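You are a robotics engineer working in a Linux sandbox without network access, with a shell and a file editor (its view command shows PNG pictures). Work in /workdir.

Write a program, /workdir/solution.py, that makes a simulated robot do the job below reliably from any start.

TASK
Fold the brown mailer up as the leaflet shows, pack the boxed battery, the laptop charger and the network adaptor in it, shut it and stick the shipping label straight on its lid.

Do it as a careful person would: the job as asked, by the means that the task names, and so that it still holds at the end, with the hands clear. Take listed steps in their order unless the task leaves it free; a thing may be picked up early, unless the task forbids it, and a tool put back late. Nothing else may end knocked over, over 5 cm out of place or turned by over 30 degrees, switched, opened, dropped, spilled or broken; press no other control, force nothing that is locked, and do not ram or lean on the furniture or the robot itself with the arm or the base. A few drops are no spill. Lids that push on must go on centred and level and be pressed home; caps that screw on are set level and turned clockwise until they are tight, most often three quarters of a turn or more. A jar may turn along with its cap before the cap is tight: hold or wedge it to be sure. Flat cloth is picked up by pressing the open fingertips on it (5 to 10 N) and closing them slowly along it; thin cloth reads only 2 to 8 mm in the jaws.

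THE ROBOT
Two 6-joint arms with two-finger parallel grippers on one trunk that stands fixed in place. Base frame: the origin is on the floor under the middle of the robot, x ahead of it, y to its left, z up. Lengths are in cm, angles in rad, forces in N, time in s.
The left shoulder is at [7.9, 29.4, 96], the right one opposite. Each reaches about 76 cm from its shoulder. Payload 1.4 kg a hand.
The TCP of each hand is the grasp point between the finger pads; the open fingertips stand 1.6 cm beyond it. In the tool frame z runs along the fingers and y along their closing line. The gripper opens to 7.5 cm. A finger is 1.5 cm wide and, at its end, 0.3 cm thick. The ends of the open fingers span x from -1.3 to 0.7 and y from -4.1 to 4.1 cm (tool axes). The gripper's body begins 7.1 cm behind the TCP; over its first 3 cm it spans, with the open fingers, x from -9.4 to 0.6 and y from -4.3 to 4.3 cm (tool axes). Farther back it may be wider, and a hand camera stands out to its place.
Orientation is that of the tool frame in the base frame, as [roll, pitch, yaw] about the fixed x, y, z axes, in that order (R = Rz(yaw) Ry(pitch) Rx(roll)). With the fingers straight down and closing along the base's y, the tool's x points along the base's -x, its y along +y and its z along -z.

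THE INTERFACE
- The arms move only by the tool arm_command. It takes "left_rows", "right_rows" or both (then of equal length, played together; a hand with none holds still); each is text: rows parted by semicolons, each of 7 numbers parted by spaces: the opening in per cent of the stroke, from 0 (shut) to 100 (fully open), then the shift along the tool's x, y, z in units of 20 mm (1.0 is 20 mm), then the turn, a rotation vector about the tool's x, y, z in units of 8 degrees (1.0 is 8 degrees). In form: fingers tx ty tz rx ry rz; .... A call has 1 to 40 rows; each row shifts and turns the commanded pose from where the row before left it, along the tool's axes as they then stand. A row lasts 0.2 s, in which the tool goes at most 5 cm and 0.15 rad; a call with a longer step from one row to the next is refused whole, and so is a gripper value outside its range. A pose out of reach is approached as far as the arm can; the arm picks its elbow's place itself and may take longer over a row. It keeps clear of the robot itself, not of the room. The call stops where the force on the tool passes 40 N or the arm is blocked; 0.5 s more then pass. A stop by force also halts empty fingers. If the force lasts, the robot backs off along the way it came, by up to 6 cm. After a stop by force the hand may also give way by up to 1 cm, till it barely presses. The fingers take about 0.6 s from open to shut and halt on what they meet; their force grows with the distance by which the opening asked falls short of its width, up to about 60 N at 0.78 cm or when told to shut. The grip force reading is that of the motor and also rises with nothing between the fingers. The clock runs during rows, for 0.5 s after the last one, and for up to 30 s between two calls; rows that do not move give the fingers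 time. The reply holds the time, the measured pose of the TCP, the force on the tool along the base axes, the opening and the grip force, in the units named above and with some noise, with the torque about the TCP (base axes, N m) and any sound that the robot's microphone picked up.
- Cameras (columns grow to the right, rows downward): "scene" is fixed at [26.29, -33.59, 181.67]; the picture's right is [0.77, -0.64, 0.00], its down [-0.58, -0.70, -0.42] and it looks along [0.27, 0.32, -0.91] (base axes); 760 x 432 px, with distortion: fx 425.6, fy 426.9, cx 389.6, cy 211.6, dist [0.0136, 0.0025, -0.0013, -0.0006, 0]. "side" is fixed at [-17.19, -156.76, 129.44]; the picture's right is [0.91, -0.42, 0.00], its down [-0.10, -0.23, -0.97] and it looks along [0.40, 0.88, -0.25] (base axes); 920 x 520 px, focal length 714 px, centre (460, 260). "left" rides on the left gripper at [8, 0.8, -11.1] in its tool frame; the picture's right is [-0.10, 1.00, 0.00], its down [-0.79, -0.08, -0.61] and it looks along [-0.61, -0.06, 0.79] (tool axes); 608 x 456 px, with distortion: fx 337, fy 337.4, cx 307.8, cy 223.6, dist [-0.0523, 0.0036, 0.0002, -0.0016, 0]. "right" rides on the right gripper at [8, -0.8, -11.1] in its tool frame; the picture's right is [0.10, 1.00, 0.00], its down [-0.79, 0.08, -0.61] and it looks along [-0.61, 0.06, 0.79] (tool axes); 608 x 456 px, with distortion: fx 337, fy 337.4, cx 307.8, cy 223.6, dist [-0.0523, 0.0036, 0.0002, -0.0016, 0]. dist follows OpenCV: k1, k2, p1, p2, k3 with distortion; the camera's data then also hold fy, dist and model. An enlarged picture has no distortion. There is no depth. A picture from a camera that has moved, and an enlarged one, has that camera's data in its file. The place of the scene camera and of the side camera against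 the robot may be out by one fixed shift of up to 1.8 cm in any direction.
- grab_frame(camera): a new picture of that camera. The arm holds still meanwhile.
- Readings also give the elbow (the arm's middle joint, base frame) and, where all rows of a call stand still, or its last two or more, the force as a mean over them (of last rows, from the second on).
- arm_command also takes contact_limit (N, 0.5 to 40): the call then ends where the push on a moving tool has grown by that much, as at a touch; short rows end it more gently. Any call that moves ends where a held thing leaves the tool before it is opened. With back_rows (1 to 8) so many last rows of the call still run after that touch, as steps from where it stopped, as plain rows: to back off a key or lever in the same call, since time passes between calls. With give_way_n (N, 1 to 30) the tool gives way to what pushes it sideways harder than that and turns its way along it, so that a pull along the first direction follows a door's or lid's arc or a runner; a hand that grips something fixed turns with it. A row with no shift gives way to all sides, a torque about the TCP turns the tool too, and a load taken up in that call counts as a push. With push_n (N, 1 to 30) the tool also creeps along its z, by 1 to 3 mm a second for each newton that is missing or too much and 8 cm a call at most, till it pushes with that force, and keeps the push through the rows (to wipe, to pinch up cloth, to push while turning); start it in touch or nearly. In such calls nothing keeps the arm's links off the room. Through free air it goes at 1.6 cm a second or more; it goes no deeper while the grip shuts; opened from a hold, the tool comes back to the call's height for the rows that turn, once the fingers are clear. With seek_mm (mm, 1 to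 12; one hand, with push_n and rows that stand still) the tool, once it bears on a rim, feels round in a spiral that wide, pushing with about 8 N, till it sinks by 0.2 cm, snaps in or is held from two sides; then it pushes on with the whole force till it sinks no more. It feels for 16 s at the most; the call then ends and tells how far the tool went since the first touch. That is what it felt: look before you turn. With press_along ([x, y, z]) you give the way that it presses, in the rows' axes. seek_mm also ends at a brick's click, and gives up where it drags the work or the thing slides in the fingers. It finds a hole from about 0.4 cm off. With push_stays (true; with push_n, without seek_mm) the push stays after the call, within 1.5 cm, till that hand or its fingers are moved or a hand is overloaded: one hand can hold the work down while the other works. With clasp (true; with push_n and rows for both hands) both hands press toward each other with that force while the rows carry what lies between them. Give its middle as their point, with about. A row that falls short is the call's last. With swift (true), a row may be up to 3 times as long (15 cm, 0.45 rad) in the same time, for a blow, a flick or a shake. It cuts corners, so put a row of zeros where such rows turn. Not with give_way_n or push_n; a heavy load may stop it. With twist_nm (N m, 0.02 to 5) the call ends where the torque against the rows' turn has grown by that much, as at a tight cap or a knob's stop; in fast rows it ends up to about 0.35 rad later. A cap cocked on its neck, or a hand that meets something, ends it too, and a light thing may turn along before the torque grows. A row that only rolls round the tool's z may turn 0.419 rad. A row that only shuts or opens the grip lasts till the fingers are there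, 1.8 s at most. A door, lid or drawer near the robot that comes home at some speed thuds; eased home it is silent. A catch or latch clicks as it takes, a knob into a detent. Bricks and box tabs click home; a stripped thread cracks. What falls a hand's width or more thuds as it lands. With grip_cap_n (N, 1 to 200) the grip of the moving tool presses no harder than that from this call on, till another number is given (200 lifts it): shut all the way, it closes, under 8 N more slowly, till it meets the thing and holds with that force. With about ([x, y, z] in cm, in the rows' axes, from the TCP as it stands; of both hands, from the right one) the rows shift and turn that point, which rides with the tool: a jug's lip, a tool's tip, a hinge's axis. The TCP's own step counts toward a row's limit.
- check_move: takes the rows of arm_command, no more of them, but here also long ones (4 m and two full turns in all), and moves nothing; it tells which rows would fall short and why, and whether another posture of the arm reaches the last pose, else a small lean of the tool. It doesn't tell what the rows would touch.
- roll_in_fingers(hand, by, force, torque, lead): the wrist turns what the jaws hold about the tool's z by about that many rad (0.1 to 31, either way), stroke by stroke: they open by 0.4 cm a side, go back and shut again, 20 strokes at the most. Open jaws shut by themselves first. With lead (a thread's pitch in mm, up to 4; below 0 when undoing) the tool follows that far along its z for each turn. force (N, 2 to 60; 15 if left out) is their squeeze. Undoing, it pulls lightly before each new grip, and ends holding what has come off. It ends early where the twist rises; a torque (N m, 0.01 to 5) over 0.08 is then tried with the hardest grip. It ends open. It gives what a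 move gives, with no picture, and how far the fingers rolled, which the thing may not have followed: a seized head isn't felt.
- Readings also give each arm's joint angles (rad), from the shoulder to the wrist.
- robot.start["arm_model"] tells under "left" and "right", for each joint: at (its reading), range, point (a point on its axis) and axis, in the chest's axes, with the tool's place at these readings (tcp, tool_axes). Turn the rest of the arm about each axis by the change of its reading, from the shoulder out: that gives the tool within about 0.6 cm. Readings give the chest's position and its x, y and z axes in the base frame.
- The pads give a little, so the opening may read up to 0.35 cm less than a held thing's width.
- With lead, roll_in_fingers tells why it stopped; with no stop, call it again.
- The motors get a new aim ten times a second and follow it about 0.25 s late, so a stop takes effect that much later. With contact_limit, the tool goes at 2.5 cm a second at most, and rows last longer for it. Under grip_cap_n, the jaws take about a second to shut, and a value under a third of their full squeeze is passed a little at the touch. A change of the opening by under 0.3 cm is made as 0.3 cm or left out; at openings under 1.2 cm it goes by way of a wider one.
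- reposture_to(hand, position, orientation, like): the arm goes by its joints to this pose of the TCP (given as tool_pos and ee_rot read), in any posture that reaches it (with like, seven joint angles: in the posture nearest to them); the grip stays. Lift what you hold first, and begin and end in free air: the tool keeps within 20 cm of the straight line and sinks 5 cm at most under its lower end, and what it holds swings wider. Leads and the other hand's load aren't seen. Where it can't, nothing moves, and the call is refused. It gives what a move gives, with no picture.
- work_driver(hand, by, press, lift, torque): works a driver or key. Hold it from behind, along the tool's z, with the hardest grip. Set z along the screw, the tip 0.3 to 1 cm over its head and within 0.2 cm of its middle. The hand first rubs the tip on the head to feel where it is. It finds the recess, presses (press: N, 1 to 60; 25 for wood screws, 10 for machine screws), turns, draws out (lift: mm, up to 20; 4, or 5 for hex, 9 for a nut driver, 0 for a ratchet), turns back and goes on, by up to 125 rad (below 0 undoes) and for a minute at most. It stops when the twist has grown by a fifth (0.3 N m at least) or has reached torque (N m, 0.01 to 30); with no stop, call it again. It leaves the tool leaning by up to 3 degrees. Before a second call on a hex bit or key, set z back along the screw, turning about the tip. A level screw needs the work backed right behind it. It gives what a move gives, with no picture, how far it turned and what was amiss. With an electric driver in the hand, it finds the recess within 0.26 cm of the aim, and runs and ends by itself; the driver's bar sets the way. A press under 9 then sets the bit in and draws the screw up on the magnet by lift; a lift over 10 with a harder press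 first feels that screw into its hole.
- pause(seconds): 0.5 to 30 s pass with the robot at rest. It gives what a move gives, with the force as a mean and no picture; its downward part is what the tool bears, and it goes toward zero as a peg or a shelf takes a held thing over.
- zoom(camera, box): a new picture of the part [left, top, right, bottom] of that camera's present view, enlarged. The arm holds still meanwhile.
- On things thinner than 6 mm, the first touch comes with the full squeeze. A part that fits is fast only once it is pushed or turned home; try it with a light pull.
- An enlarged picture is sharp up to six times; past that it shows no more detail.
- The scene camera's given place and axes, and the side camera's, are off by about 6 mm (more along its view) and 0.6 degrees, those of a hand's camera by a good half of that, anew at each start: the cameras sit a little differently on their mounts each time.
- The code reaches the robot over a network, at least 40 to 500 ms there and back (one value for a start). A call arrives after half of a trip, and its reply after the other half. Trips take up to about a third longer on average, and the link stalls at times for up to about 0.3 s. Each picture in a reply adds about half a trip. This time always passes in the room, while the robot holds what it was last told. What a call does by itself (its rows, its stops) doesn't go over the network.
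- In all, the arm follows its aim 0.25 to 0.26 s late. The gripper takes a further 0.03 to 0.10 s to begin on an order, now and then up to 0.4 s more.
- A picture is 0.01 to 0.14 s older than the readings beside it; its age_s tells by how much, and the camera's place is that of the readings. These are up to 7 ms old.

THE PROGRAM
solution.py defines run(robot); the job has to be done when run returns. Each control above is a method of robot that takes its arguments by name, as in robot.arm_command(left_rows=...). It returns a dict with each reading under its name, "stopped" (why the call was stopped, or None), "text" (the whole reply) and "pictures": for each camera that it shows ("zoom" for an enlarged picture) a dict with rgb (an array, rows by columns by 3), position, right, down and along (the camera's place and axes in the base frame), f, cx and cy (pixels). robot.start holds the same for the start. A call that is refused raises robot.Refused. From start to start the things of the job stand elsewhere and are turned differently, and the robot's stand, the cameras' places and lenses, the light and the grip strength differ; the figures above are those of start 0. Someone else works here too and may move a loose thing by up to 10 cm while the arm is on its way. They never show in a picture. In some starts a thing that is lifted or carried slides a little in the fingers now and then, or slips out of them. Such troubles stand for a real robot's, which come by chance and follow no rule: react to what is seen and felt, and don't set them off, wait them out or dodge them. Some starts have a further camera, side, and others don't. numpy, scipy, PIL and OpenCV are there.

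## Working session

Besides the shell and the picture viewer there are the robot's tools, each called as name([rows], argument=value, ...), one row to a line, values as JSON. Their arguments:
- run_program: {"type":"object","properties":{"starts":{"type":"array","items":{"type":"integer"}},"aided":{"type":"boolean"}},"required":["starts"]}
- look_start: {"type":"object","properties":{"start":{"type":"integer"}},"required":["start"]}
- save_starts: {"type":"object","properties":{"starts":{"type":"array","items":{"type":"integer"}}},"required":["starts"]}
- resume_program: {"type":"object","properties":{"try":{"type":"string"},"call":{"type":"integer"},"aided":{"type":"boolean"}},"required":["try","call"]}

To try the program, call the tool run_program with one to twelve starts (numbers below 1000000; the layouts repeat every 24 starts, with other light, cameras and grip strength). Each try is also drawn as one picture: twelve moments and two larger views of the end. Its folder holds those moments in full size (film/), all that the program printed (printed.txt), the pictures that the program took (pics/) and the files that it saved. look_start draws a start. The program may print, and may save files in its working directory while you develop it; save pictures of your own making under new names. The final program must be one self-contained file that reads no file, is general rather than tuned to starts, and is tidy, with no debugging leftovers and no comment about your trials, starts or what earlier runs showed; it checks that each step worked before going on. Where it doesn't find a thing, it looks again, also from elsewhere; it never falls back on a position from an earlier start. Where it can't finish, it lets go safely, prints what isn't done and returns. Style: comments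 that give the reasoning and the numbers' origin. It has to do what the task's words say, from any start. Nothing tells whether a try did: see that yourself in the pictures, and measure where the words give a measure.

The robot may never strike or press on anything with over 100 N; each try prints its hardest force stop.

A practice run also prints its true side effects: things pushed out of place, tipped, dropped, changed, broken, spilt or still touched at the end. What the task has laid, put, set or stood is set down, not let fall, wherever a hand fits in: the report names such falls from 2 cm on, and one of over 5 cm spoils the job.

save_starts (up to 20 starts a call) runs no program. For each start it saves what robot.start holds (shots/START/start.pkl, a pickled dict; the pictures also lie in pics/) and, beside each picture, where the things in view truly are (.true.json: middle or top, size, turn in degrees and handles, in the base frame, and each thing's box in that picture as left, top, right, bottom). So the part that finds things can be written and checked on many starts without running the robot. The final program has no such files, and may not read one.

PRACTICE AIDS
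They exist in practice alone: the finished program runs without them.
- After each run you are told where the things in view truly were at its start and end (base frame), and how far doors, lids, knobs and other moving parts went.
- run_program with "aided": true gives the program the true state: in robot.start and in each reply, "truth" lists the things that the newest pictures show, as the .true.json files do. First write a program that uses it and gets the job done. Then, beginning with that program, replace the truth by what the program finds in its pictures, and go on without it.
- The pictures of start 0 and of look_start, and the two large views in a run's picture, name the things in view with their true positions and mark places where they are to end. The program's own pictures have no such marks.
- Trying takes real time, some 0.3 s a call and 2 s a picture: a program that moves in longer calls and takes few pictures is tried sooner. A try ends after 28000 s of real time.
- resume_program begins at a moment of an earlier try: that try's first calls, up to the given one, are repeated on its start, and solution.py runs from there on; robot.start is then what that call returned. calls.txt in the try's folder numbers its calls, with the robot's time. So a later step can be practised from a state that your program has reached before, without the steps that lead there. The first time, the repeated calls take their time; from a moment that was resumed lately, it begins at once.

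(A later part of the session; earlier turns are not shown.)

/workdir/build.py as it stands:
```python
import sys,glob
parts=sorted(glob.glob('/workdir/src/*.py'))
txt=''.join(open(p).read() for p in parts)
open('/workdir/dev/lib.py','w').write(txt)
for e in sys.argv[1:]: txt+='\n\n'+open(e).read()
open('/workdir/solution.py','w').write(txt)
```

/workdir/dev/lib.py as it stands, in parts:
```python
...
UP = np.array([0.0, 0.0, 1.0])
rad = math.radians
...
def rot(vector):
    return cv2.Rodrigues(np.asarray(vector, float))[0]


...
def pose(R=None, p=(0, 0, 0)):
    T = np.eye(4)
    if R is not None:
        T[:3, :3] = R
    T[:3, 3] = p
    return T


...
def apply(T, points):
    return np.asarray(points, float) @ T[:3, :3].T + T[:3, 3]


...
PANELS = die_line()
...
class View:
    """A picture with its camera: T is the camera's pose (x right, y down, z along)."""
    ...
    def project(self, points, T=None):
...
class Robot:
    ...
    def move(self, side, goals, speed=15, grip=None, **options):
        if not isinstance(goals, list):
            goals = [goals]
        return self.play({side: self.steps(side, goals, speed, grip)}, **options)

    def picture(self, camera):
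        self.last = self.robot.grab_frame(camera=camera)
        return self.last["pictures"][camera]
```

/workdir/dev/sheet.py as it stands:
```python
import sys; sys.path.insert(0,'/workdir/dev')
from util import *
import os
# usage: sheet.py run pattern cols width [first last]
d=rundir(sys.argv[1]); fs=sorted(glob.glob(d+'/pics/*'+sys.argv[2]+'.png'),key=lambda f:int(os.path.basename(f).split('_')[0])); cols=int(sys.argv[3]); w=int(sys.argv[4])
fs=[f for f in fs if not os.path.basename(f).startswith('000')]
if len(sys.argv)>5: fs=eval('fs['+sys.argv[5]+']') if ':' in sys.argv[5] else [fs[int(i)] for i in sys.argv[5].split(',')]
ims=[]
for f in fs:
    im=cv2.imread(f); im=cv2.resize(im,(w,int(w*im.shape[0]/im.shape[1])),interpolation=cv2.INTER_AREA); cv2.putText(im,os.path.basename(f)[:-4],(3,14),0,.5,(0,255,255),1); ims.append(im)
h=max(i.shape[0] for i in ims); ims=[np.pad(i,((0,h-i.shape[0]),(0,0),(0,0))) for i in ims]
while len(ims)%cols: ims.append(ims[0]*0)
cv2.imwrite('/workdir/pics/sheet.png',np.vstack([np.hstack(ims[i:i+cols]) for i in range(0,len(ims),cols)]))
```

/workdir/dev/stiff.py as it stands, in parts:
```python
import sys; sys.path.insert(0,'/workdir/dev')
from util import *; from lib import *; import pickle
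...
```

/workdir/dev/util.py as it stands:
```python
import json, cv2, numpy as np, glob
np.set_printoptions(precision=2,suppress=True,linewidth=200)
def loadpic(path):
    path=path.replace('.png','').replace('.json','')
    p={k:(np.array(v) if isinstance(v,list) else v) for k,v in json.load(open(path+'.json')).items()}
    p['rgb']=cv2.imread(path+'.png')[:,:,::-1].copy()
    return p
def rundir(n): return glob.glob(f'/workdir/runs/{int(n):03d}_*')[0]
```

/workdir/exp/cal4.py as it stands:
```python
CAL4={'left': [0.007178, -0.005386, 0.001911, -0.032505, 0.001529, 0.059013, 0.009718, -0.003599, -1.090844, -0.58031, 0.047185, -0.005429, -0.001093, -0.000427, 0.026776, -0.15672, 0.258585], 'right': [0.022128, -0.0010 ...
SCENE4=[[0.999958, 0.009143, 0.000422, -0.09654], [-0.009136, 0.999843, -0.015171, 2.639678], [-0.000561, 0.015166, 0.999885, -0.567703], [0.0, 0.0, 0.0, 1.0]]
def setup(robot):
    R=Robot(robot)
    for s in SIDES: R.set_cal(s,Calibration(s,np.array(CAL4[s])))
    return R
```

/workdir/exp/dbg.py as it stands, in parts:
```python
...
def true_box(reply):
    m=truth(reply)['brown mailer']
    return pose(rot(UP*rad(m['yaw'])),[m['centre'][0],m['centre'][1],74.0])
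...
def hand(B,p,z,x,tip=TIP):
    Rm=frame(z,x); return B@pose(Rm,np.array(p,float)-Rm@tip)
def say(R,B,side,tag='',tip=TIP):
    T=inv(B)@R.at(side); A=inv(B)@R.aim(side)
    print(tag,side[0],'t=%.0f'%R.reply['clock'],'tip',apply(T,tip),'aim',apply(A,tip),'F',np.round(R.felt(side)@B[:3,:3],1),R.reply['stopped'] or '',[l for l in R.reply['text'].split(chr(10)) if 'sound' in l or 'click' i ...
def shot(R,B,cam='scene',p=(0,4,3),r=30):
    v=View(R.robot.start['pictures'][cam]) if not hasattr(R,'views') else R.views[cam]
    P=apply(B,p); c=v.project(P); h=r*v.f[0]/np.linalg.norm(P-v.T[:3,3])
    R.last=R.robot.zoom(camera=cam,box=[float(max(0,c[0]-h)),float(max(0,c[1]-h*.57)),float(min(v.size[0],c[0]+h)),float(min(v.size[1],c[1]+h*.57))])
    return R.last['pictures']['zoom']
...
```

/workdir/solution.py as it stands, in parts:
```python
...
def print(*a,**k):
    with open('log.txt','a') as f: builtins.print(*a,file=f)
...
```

View /workdir/pics/leaf.png

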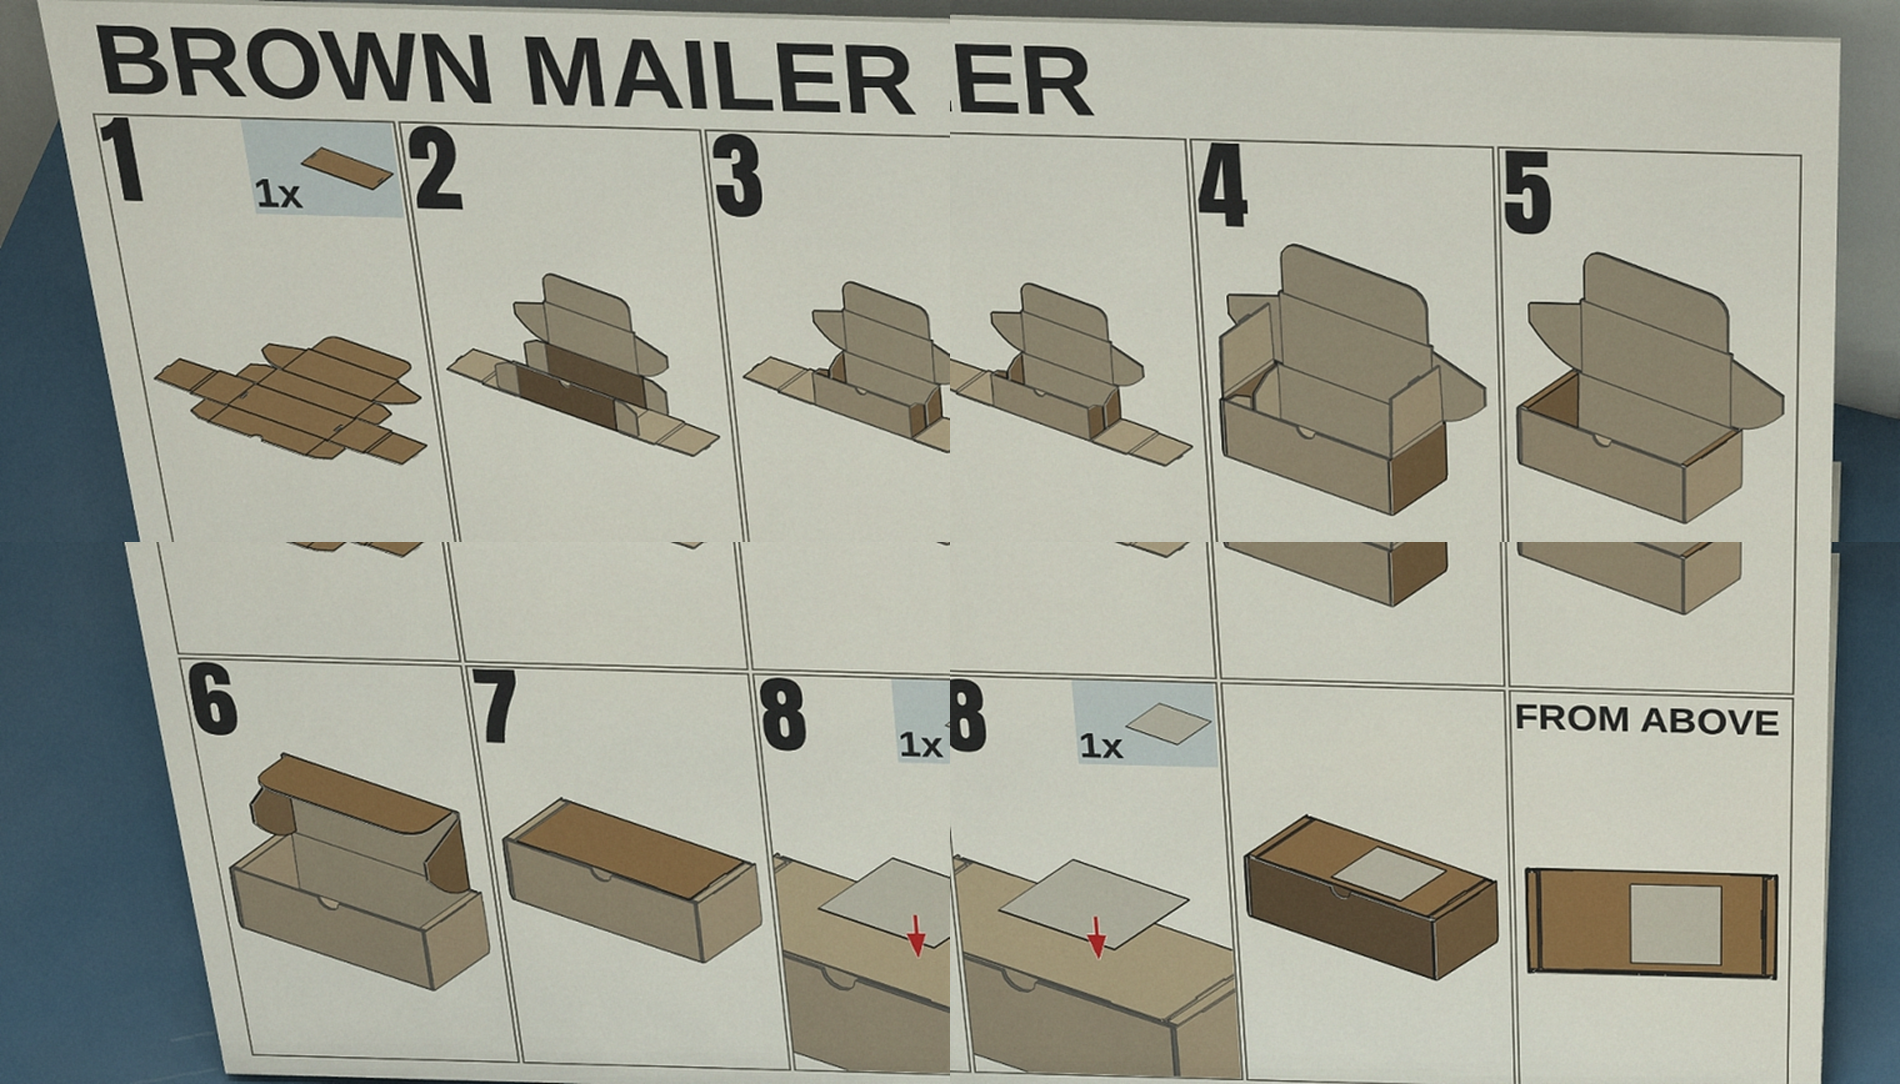

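View /workdir/pics/hand.png

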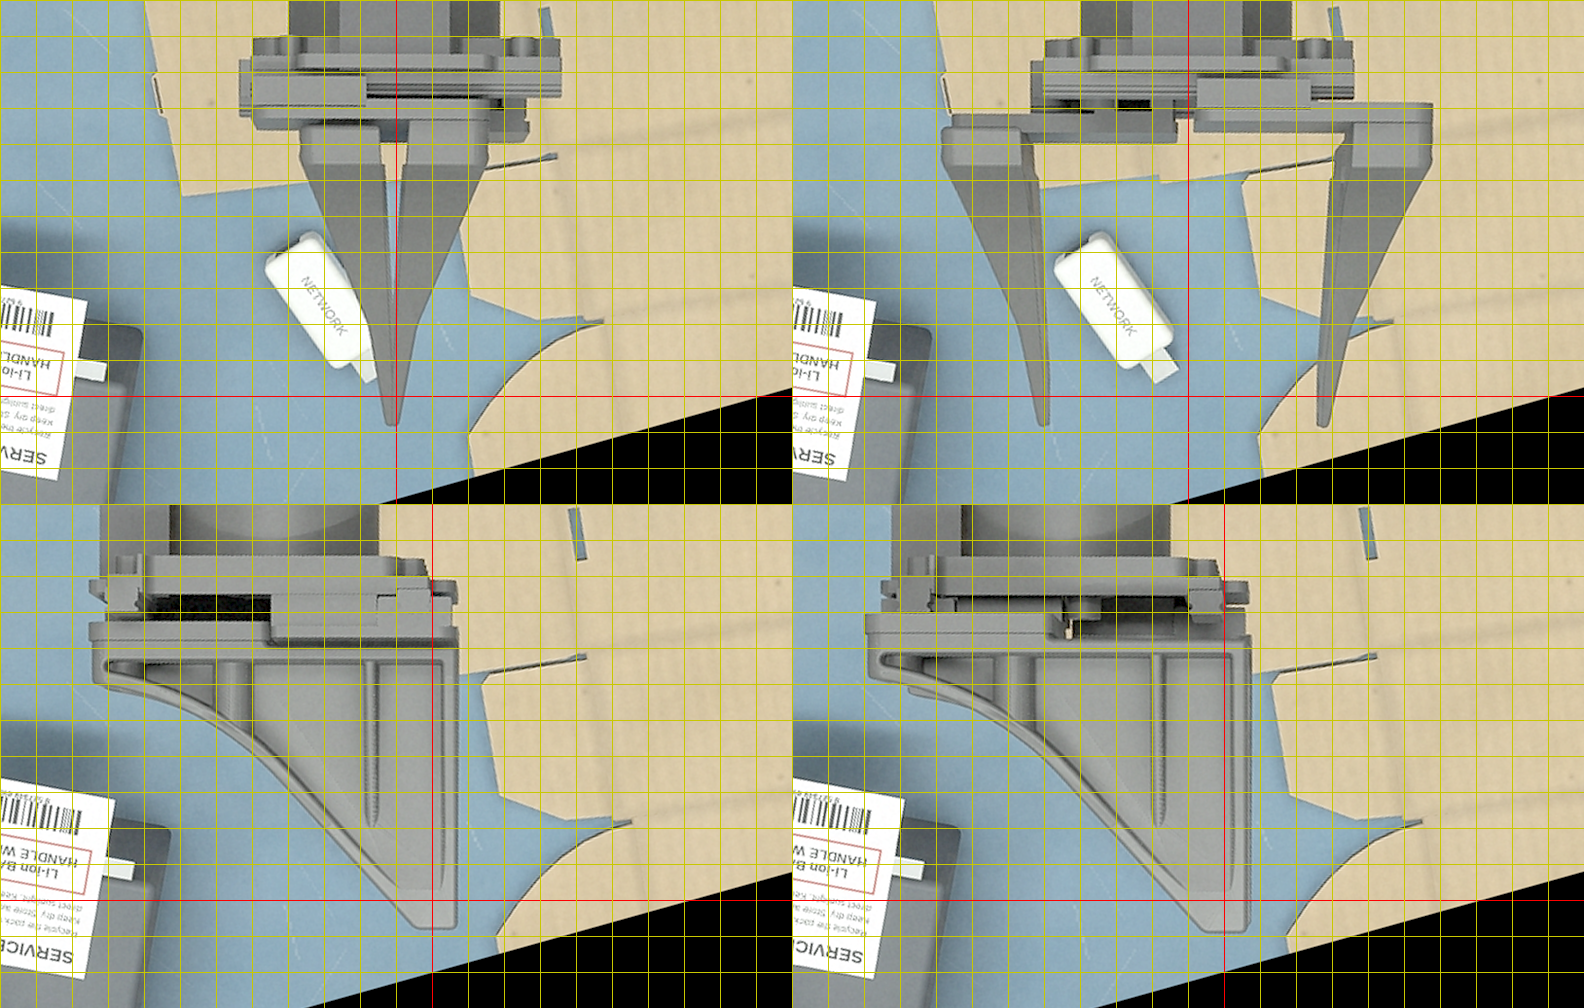

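View /workdir/pics/rect.png

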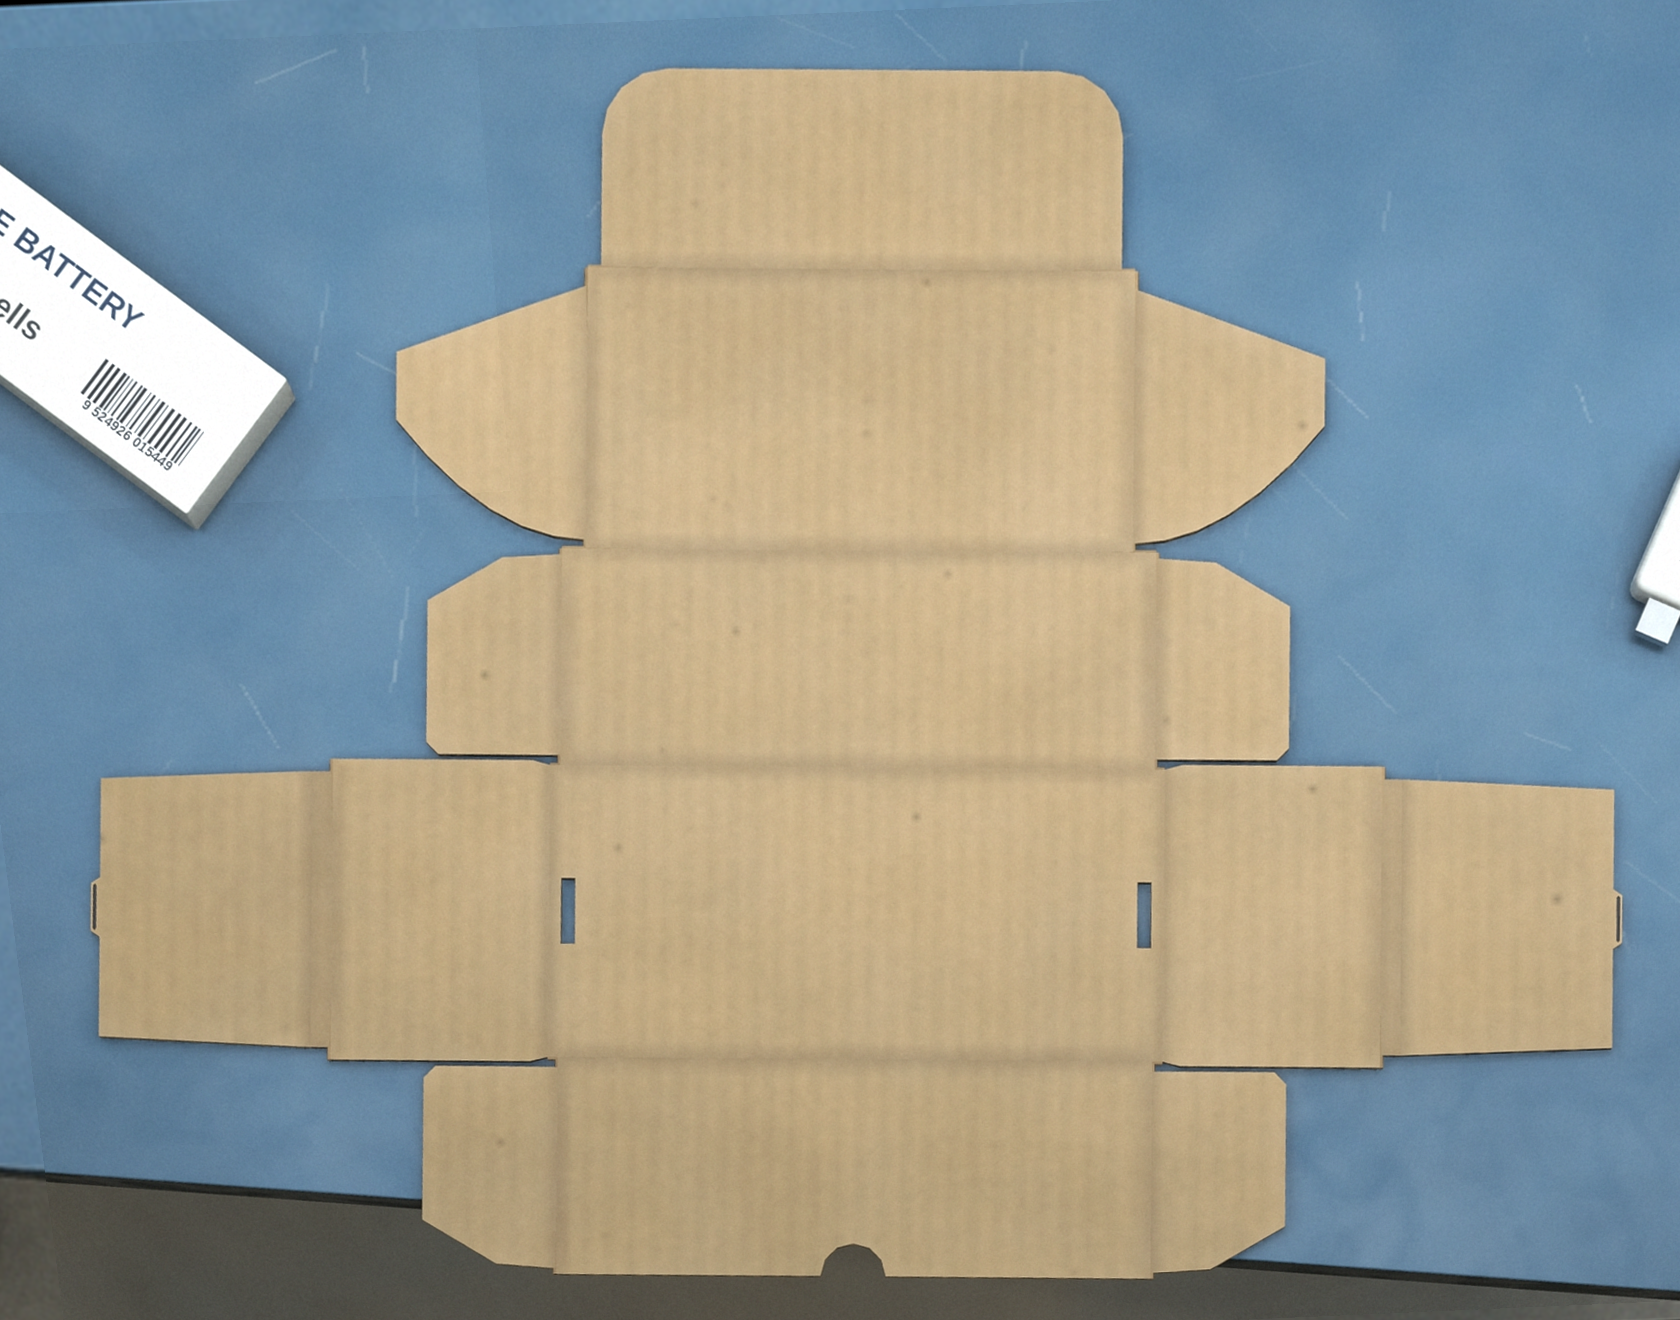

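```bash
cd /workdir; sed -n '/^def run/,$p' runs/009_start4/solution.py; cat runs/009_start4/printed.txt | cut -c1-250 | head -50; cat runs/009_start4/log.txt 2>/dev/null | head; python3 - <<'E'
import json
for t in json.load(open('shots/4/pics/000_scene.true.json')): print(t)
E
```

```text
def run(robot):
    R=setup(robot); B=true_box(robot.start)
    zr,xr=[-.3,.35,-1],[.7,-.7,0]
    R.move('right',hand(B,[4,0,8],zr,xr),grip=0)
    R.move('right',hand(B,[4,0,2],zr,xr))
    R.move('right',hand(B,[4,0,-2],zr,xr),speed=3); say(R,B,'right')
    for tilt in (5,15,25):
        zl,xl=[np.tan(rad(tilt)),0,-1],[0,-1,0]
        R.move('left',hand(B,[-27,2.5,4],zl,xl),grip=0)
        for z in (1,.3,-.1):
            R.move('left',[hand(B,[-26.5,2.5,z],zl,xl)]*3); say(R,B,'left')
        for x in (-25,-24):
            R.move('left',[hand(B,[x,2.5,-.1],zl,xl)]*2,speed=3); say(R,B,'left')
        for a in (3,6,10,20):
            R.move('left',[hand(B,[-10.3-13.7*np.cos(rad(a)),2.5,13.7*np.sin(rad(a))],zl,xl)]*2,speed=3); say(R,B,'left',a)
        if ang(R,'left outer wall')>3: break
    shot(R,B,'side',(-15,0,3),20); R.picture('left')
 r t=7 tip [3.99 0.21 0.37] aim [ 4. -0. -2.] F [ 2.3  -5.32 11.7 ] w 0.0   | [45.3, 2.2, 74.1] yaw -81.0 tilt 0 | fw=0 row=0 bw=0 rfe=0 rbe=0 rwt=-0 riw=-0 l=-0 low=-0 lfe=0
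 l t=11 tip [-26.62   2.5    1.37] aim [-26.5   2.5   1. ] F [-0.2   0.03  0.9 ] w 0.0   | [45.3, 2.2, 74.1] yaw -81.0 tilt 0 | liw=-0 lwt=-0 fw=0 row=0 bw=0 rfe=0 rbe=0 low=0 rwt=-0 lbe=0
 l t=12 tip [-26.56   2.5    0.63] aim [-26.5   2.5   0.3] F [-0.15 -5.44  0.9 ] w 0.0   | [45.3, 2.2, 74.1] yaw -81.0 tilt 0 | liw=-0 lwt=-0 fw=0 row=0 bw=0 rfe=0 rbe=0 low=0 rwt=-0 lbe=0
 l t=13 tip [-26.58   2.42   0.22] aim [-26.5   2.5  -0.1] F [-1.66 -2.17  2.3 ] w 0.0   | [45.3, 2.2, 74.1] yaw -81.0 tilt 0 | liw=-0 lwt=-0 fw=0 row=0 bw=0 rfe=0 rbe=0 low=0 rwt=-0 lbe=0
 l t=15 tip [-25.54   2.58   0.23] aim [-25.    2.5  -0.1] F [-0.33  8.15 -0.6 ] w 0.0   | [45.3, 2.2, 74.1] yaw -81.0 tilt 0 | liw=0 lwt=-0 fw=0 row=0 bw=0 rfe=0 rbe=0 low=0 rwt=-0 lbe=0
 l t=16 tip [-25.48   2.55   0.21] aim [-24.    2.5  -0.1] F [-3.48 -2.18  1.5 ] w 0.0   | [45.3, 2.2, 74.1] yaw -81.0 tilt 0 | liw=0 lwt=-0 fw=0 row=0 bw=0 rfe=0 rbe=0 low=0 rwt=-0 lbe=0
3 l t=17 tip [-25.48   2.5    0.32] aim [-23.98   2.5    0.72] F [-4.15 -0.66 -0.2 ] w 0.0   | [45.3, 2.2, 74.1] yaw -81.0 tilt 0 | liw=0 lwt=0 fw=0 row=0 bw=0 rfe=0 rbe=0 low=0 rwt=-0 lbe=0
6 l t=19 tip [-25.48   2.5    0.79] aim [-23.92   2.5    1.43] F [-3.62  0.78 -0.8 ] w 0.0   | [45.3, 2.2, 74.1] yaw -81.0 tilt 0 | liw=1 lwt=1 fw=0 row=0 bw=0 rfe=0 rbe=0 low=1 rwt=-0 lbe=0
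10 l t=20 tip [-25.36   2.5    1.81] aim [-23.79   2.5    2.38] F [-2.77  0.44 -2.1 ] w 0.0   | [45.3, 2.2, 74.1] yaw -81.0 tilt 0 | liw=3 lwt=3 fw=0 row=0 bw=0 rfe=0 rbe=0 low=3 rwt=-0 lbe=0
20 l t=22 tip [-24.72   2.54   4.27] aim [-23.17   2.5    4.69] F [-2.02  9.63 -1.2 ] w 0.0   | [45.3, 2.2, 74.1] yaw -81.0 tilt 0 | liw=9 lwt=9 fw=0 row=0 bw=0 rfe=0 rbe=0 low=7 rwt=-0 lbe=0
time_s
things
```

```bash
cd /workdir
cat > exp/e.py <<'E'
def run(robot):
    R=setup(robot); B=true_box(robot.start); V=lambda *f: B[:3,:3]@np.array(f,float)
    zr,xr=[-.5,.6,-1],[.7,-.7,0]
    R.move('right',hand(B,[4,0,8],zr,xr),grip=0)
    R.move('right',hand(B,[4,0,2],zr,xr))
    R.move('right',[hand(B,[4,0,.3],zr,xr),(hand(B,[4,0,.3],zr,xr),V(0,0,-12))],speed=3); say(R,B,'right')
    zl,xl=[np.tan(rad(5)),0,-1],[0,-1,0]
    R.move('left',hand(B,[-27,2.5,4],zl,xl),grip=0)
    R.move('left',[hand(B,[-26.5,2.5,-.1],zl,xl)],speed=4)
    R.move('left',[hand(B,[-24,2.5,-.1],zl,xl)]*2,speed=3); say(R,B,'left')
    for a in (6,10,20,30):
        R.move('left',[hand(B,[-10.3-13.7*np.cos(rad(a)),2.5,13.7*np.sin(rad(a))],zl,xl)]*2,speed=3); say(R,B,'left',a)
    R.move('left',[hand(B,[-29,2.5,5],zl,xl)],speed=6); say(R,B,'left','off')
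    R.reply=robot.pause(seconds=10); say(R,B,'left','10s')
    shot(R,B,'side',(-15,0,3),20)
    # under the outer wall, fingers pointing inward
    def P(a,r=6):
        c,s=np.cos(rad(a)),np.sin(rad(a)); t=rad(np.clip(a-10,25,90))
        return hand(B,[-10.3-r*c-.5*s,0,max(r*s-.5*c,.3)],[np.cos(t),0,-np.sin(t)],[0,-1,0])
    R.move('left',[hand(B,[-29,0,.5],[1,0,-.47],[0,-1,0])],speed=8); say(R,B,'left','low')
    R.move('left',[P(0)],speed=4); say(R,B,'left','in')
    for A in (45,60,90,110,130):
        R.move('left',[P(a) for a in range(20,A+1,5)]+[P(A)]*2,speed=8); say(R,B,'left',A)
        if A==90: shot(R,B,'side',(-10,0,5),20)
        R.move('left',[P(a) for a in range(A,-1,-5)]+[P(0,9)],speed=12); say(R,B,'left','back')
        R.reply=robot.pause(seconds=10); say(R,B,'left','10s')
    R.reply=robot.pause(seconds=30); say(R,B,'left','30s')
    shot(R,B,'side',(-10,0,5),20); R.picture('left')
E
python3 build.py exp/dbg.py exp/cal4.py exp/e.py
```

```text
(no output)
```

run_program(starts=[4], aided=true)

```text
start 4: the program ran to its end; ended at 168 s after 34 calls; force stops 0; side effects: sp box is still touched; picture: runs/016_start4/film.png
truly, at the start (base frame, cm): brown mailer middle [45.3, 2.2, 74.1], turned -81.0 degrees; boxed battery middle [56.8, 41.1, 74.8], turned -91.0 degrees; brown mailer inside top [45.7, 2.2, 74.3], turned -81.0 degrees; laptop charger middle [33.1, 35.3, 75.1], turned 85.0 degrees; network adaptor middle [58.2, -16.3, 74.8], turned 33.0 degrees; shipping label middle [58.4, -30.0, 81.5], turned -102.0 degrees; brown mailer left front ear middle [35.1, 12.9, 74.1], turned to -0.0 degrees (shut 90.0, open 0.0); brown mailer left inner wall middle [42.0, 23.8, 74.1], turned to 0.0 degrees (shut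 90.0, open 0.0); brown mailer left wall top middle [42.6, 19.9, 74.1], turned to 0.0 degrees (shut 90.0, open 0.0); brown mailer left outer wall middle [43.2, 16.0, 74.1], turned to -0.0 degrees (shut 90.0, open 0.0); brown mailer left back ear middle [51.7, 15.4, 74.1], turned to 0.0 degrees (shut 90.0, open 0.0); brown mailer front wall middle [36.8, 0.9, 74.1], turned to -0.0 degrees (shut 90.0, open 0.0); brown mailer left lid wing middle [60.1, 16.4, 74.1], turned to 0.0 degrees (shut 90.0, open 0.0); brown mailer back wall middle [53.7, 3.4, 74.1], turned to -0.0 degrees (shut 90.0, open 0.0); brown mailer right inner wall middle [48.5, -19.5, 74.1], turned to 0.0 degrees (shut 90.0, open 0.0); brown mailer right front ear middle [38.8, -11.1, 74.1], turned to -0.0 degrees (shut 90.0, open 0.0)
truly, at the end (base frame, cm): brown mailer middle [46.8, -4.5, 74.1], turned -86.0 degrees; boxed battery middle [56.8, 41.1, 74.8], turned -91.0 degrees; brown mailer inside top [47.2, -4.5, 74.3], turned -86.0 degrees; laptop charger middle [33.1, 35.3, 75.1], turned 85.0 degrees; network adaptor middle [59.3, -19.2, 74.8], turned 23.0 degrees; shipping label middle [58.4, -30.0, 81.5], turned -102.0 degrees; brown mailer front wall middle [38.2, -5.1, 74.2], turned to 0.0 degrees (shut 90.0, open 0.0); brown mailer left inner wall middle [45.4, 15.2, 77.5], turned to 63.3 degrees (shut 90.0, open 0.0); brown mailer left wall top middle [45.5, 13.4, 74.2], turned to 1.4 degrees (shut 90.0, open 0.0); brown mailer back wall middle [55.3, -3.9, 74.1], turned to 0.0 degrees (shut 90.0, open 0.0); brown mailer left outer wall middle [45.8, 9.4, 74.2], turned to 0.4 degrees (shut 90.0, open 0.0); brown mailer right outer wall middle [47.7, -18.5, 74.2], turned to 0.0 degrees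 (shut 90.0, open 0.0); brown mailer right front ear middle [39.2, -17.3, 74.2], turned to 0.1 degrees (shut 90.0, open 0.0); brown mailer left front ear middle [37.5, 7.0, 74.2], turned to 0.0 degrees (shut 90.0, open 0.0); brown mailer right back ear middle [56.0, -16.1, 74.2], turned to 0.5 degrees (shut 90.0, open 0.0); brown mailer left back ear middle [54.3, 8.2, 74.2], turned to 0.1 degrees (shut 90.0, open 0.0)
truly, parts that move: brown mailer left front ear turns from 90 (shut) to 0 (open) degrees: -0 at the start, -0 to -0 on the way, 0 at the end; brown mailer left inner wall turns from 90 (shut) to 0 (open) degrees: 0 at the start, 0 to 120.5 on the way, 63.3 at the end; brown mailer left wall top turns from 90 (shut) to 0 (open) degrees: 0 at the start, -1.6 to 11.4 on the way, 1.4 at the end; brown mailer left outer wall turns from 90 (shut) to 0 (open) degrees: -0 at the start, -0 to 10.3 on the way, 0.4 at the end; brown mailer left back ear turns from 90 (shut) to 0 (open) degrees: 0 at the start, 0 to 0.1 on the way, 0.1 at the end; brown mailer front wall turns from 90 (shut) to 0 (open) degrees: -0 at the start, -0 to 0.1 on the way, 0 at the end; brown mailer left lid wing turns from 90 (shut) to 0 (open) degrees: 0 at the start, 0 to 0 on the way, 0 at the end; brown mailer back wall turns from 90 (shut) to 0 (open) degrees: -0 at the start, -0 to -0 on the way, 0 at the end
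```

```bash
cd /workdir; cat $(dev/last)/log.txt
```

```text
 r t=7 tip [ 4.18 -0.08  0.28] aim [ 4.  -0.   0.3] F [ -0.5   0.5 -12.7]   | [45.3, 2.2, 74.1] -81.0 0 | 
 l t=13 tip [-25.48   2.56   0.22] aim [-24.    2.5  -0.1] F [ 2.6 -0.2 -1.9]   | [45.3, 2.2, 74.1] -81.0 0 | 
6 l t=15 tip [-25.48   2.6    0.83] aim [-23.92   2.5    1.43] F [ 2.4 -0.2  2. ]   | [45.3, 2.2, 74.1] -81.0 0 | liw=1 low=1 lwt=1
10 l t=16 tip [-25.34   2.54   1.76] aim [-23.79   2.5    2.38] F [ 2.4 -0.1  2.1]   | [45.3, 2.2, 74.1] -81.0 0 | liw=2 low=3 lwt=3
20 l t=18 tip [-24.74   2.55   4.24] aim [-23.17   2.5    4.69] F [ 2.7 -0.2  1.4]   | [45.3, 2.2, 74.1] -81.0 0 | liw=9 low=6 lwt=9
30 l t=19 tip [-22.49   2.39   6.3 ] aim [-22.16   2.5    6.85] F [0.6 0.1 2.1]   | [45.3, 2.2, 74.1] -81.0 0 | low=1
off l t=21 tip [-29.05   2.56   5.09] aim [-29.    2.5   5. ] F [ 0.4  0.  -0.5]   | [45.3, 2.2, 74.1] -81.0 0 | low=1
10s l t=32 tip [-29.02   2.55   5.07] aim [-29.    2.5   5. ] F [ 0.3  0.  -0.4]   | [45.3, 2.2, 74.1] -81.0 0 | 
low l t=34 tip [-28.91   0.12   0.66] aim [-29.   -0.    0.5] F [-0.3 -0.6  0.3]   | [45.3, 2.2, 74.1] -81.0 0 | 
in l t=38 tip [-20.15   2.6    0.51] aim [-16.3   0.    0.3] F [19.1 -0.1 -6. ]   | [46.6, -2.9, 74.1] -86.0 0 | 
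45 l t=41 tip [-19.07   2.24   2.34] aim [-14.9    0.     3.89] F [14.7 -1.  -2.6]   | [46.6, -3.8, 74.1] -85.0 0 | liw=8 lwt=6
back l t=44 tip [-19.65   1.02   0.46] aim [-19.3   0.    0.3] F [ 1.2 -1.9 -0.2]   | [46.6, -3.8, 74.1] -85.0 0 | 
10s l t=54 tip [-19.56   0.81   0.56] aim [-19.3   0.    0.3] F [ 1.1 -1.5 -0.4]   | [46.6, -3.8, 74.1] -85.0 0 | 
60 l t=58 tip [-17.87   0.92   3.82] aim [-13.73   0.     4.95] F [11.7 -0.5 -3.4]   | [46.7, -4.3, 74.1] -86.0 0 | liw=14 lwt=11
back l t=61 tip [-19.36   0.46   0.47] aim [-19.3   0.    0.3] F [ 0.4 -0.9  0.2]   | [46.7, -4.3, 74.1] -86.0 0 | 
10s l t=72 tip [-19.35   0.41   0.46] aim [-19.3   0.    0.3] F [ 0.3 -0.8  0.1]   | [46.7, -4.3, 74.1] -86.0 0 | 
90 l t=76 tip [-10.63  -0.15   7.4 ] aim [-10.8  -0.    6. ] F [ 0.7  0.1 -5.2]   | [46.7, -4.6, 74.1] -86.0 0 | liw=88 lwt=8
back l t=81 tip [-19.08   0.01   0.63] aim [-19.3   0.    0.3] F [-0.8 -0.2 -0.4]   | [46.7, -4.6, 74.1] -86.0 0 | liw=34 lwt=-2
10s l t=92 tip [-19.12   0.05   0.62] aim [-19.3   0.    0.3] F [-0.6 -0.3 -0.4]   | [46.7, -4.6, 74.1] -86.0 0 | liw=34 lwt=-2
110 l t=97 tip [-9.64 -0.33  5.89] aim [-8.72 -0.    5.81] F [ 1.2  0.1 -0.5]   | [46.7, -4.6, 74.1] -86.0 0 | liw=95 low=10 lwt=10
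back l t=103 tip [-19.02   0.13   0.57] aim [-19.3   0.    0.3] F [-1.2 -0.4  0.1]   | [46.7, -4.6, 74.1] -86.0 0 | liw=50 low=1 lwt=1
10s l t=114 tip [-19.01   0.15   0.58] aim [-19.3   0.    0.3] F [-1.2 -0.5  0. ]   | [46.7, -4.6, 74.1] -86.0 0 | liw=50 low=1 lwt=1
130 l t=120 tip [-7.49 -0.15  5.22] aim [-6.83 -0.    4.92] F [ 1.   0.  -1.3]   | [46.7, -4.6, 74.1] -86.0 0 | liw=120 low=5 lwt=10
back l t=126 tip [-19.05   0.03   0.57] aim [-19.3   0.    0.3] F [-0.9 -0.2 -0.1]   | [46.7, -4.6, 74.1] -86.0 0 | liw=63 lwt=1
10s l t=137 tip [-19.04   0.06   0.61] aim [-19.3   0.    0.3] F [-0.9 -0.2 -0.2]   | [46.7, -4.6, 74.1] -86.0 0 | liw=63 lwt=1
30s l t=167 tip [-19.04   0.07   0.62] aim [-19.3   0.    0.3] F [-0.9 -0.2 -0.2]   | [46.8, -4.5, 74.1] -86.0 0 | liw=63 lwt=1
```

```bash
cd /workdir; cat > dev/tops.py <<'E'
import sys; sys.path.insert(0,'/workdir/dev')
from util import *; from lib import *
S=3.6
def top(v,z=74):
    xs=np.arange(95,5,-1/S); ys=np.arange(65,-65,-1/S)
    P=np.stack(np.broadcast_arrays(xs[:,None],ys[None,:],z),-1).astype(float)
    uv=v.project(P).astype(np.float32)
    return cv2.remap(v.rgb,uv[...,0],uv[...,1],cv2.INTER_LINEAR)[:,:,::-1].copy()
px=lambda P: np.round(np.stack([(65-P[...,1])*S,(95-P[...,0])*S],-1)).astype(np.int32)
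ims=[]
for k in range(24):
    im=top(View(loadpic(f'shots/{k}/pics/000_scene.png')))
    B=pose(rot(UP*rad(-90)),[37,0,74])
    for n,(p,_,_,o) in PANELS.items():
        cv2.polylines(im,[px(apply(B,np.c_[o,np.zeros(len(o))]))],True,(0,0,255),1)
    cv2.putText(im,str(k),(5,20),0,.7,(0,255,255),2); ims.append(im)
for h in (0,1):
    cv2.imwrite(f'pics/tops{h}.png',np.vstack([np.hstack(ims[h*12+i:h*12+i+4]) for i in (0,4,8)]))
E
python3 dev/tops.py
```

```text
(no output)
```

View /workdir/pics/tops0.png

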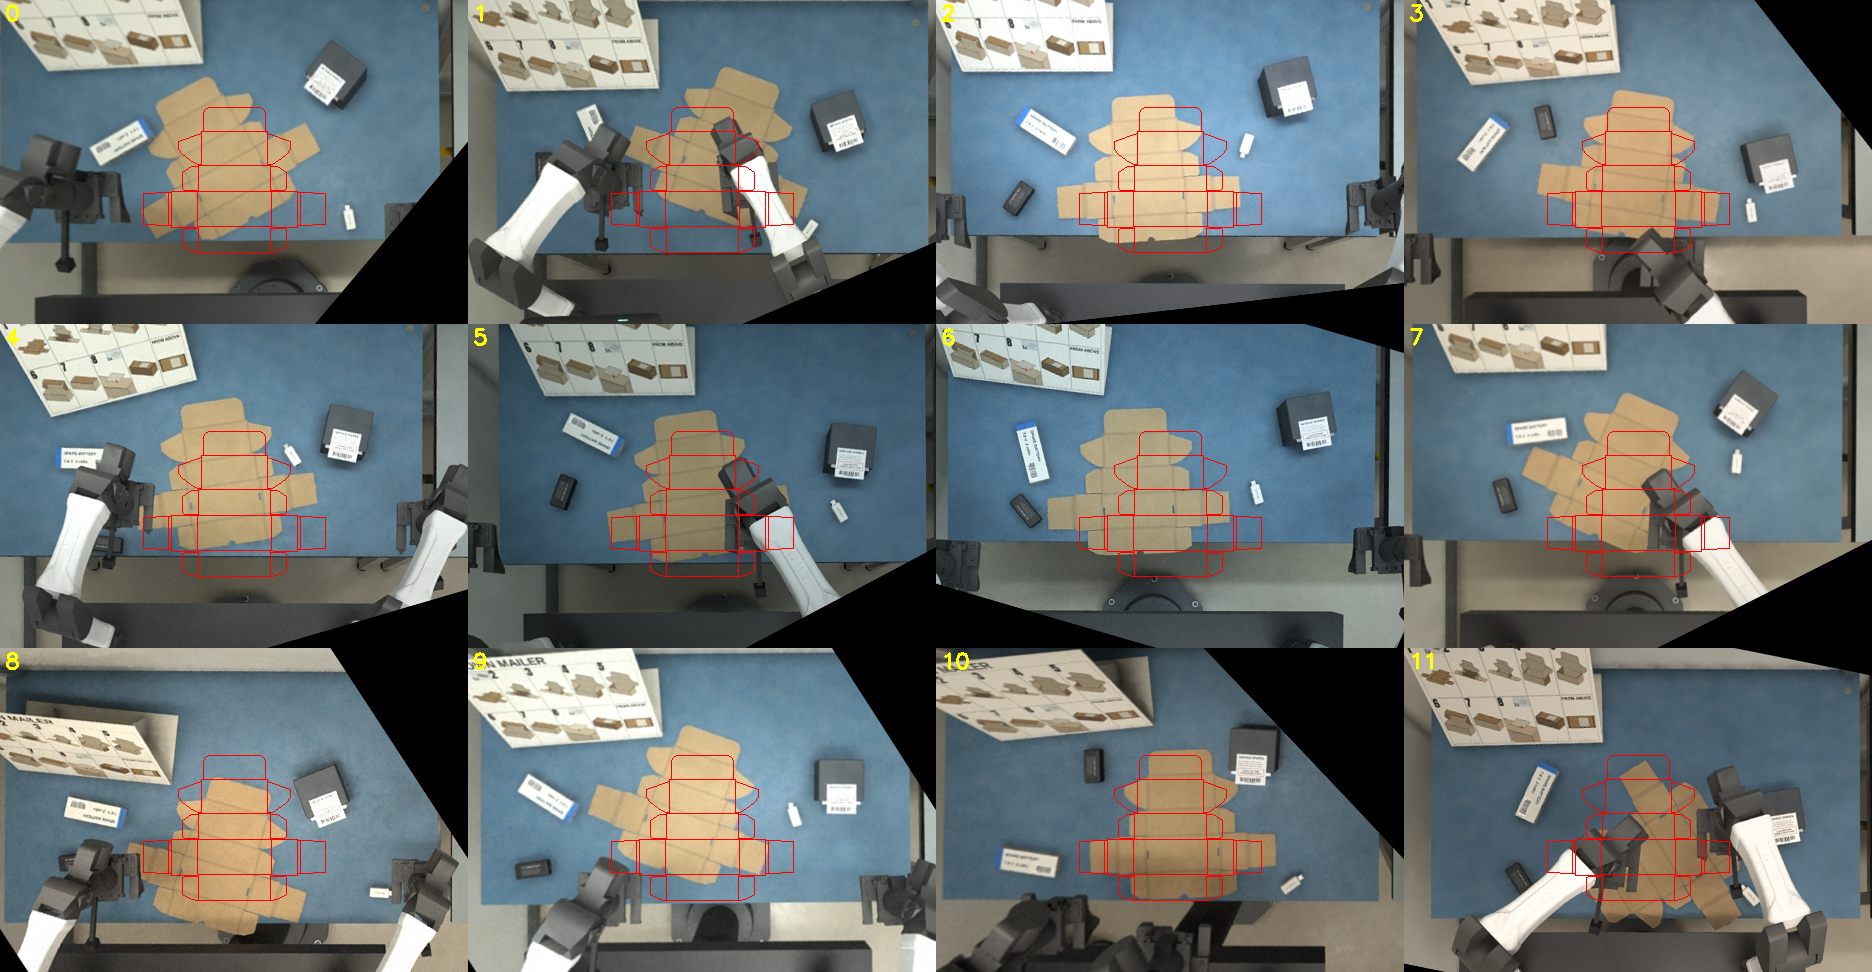

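View /workdir/pics/tops1.png

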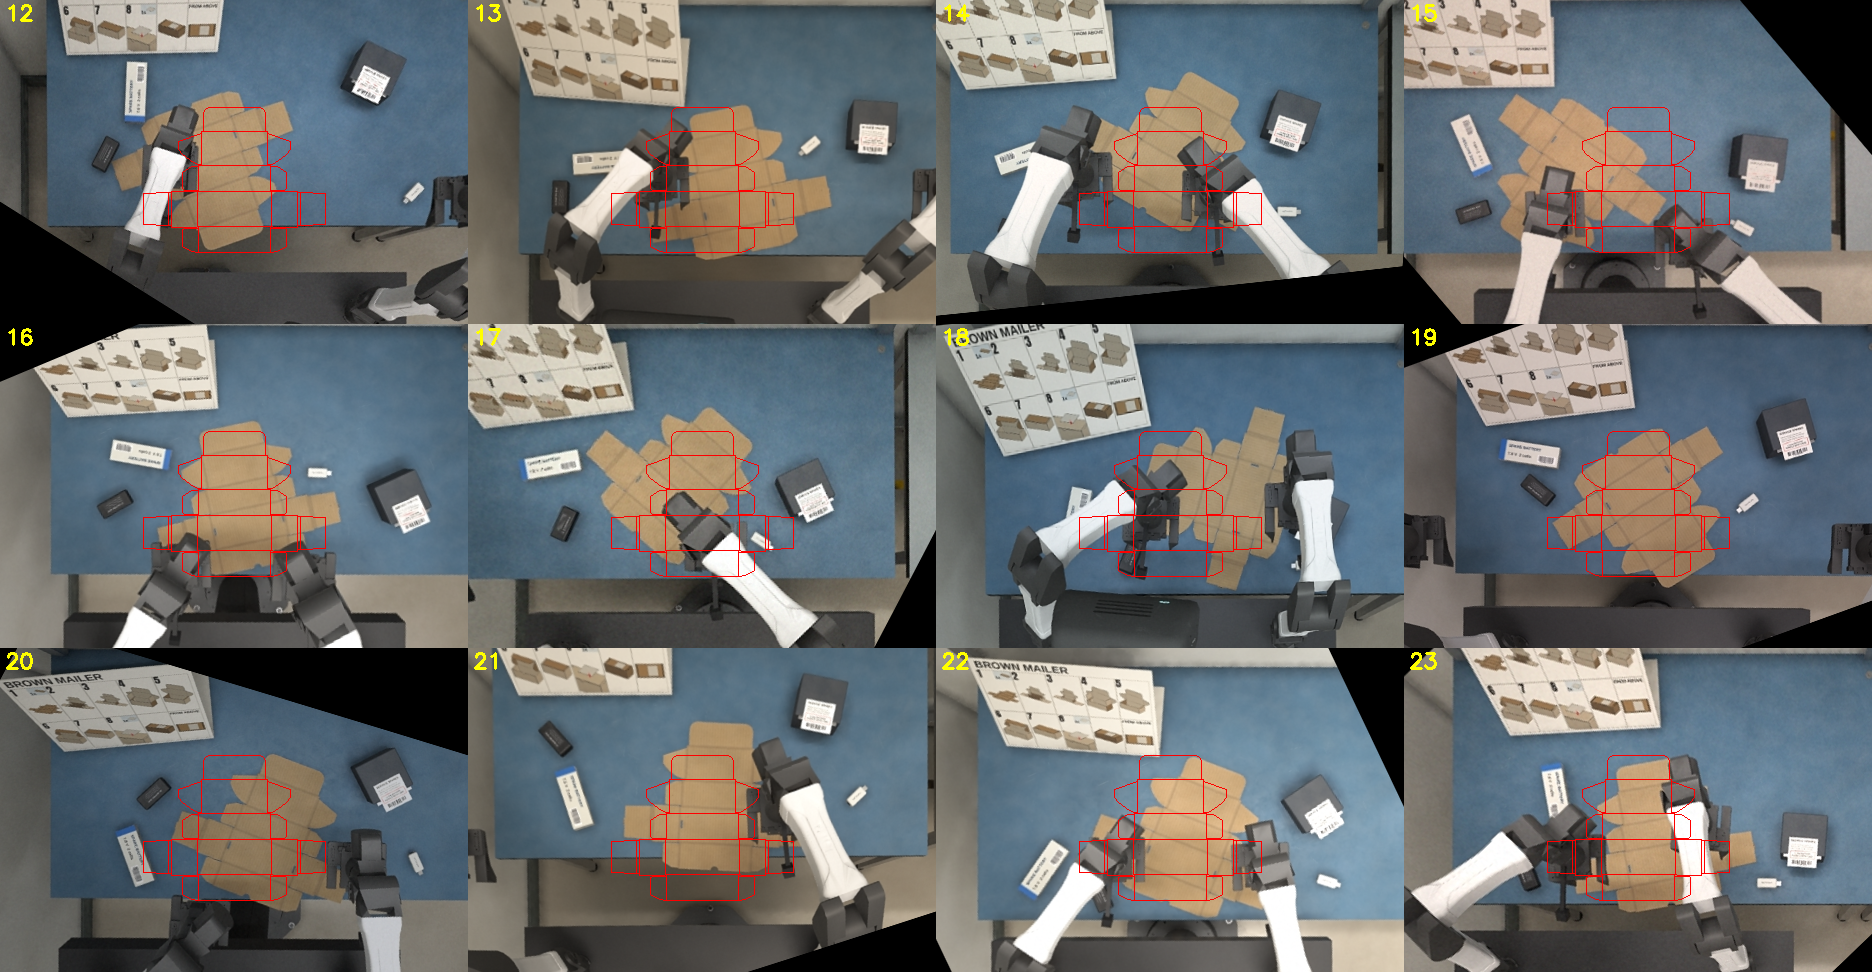

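```bash
cd /workdir; python3 dev/sheet.py 16 zoom 2 900; ls runs/016_start4/pics
```

```text
000_left.json
000_left.png
000_right.json
000_right.png
000_scene.json
000_scene.png
000_side.json
000_side.png
017_zoom.json
017_zoom.png
032_zoom.json
032_zoom.png
051_zoom.json
051_zoom.png
052_left.json
052_left.png
```

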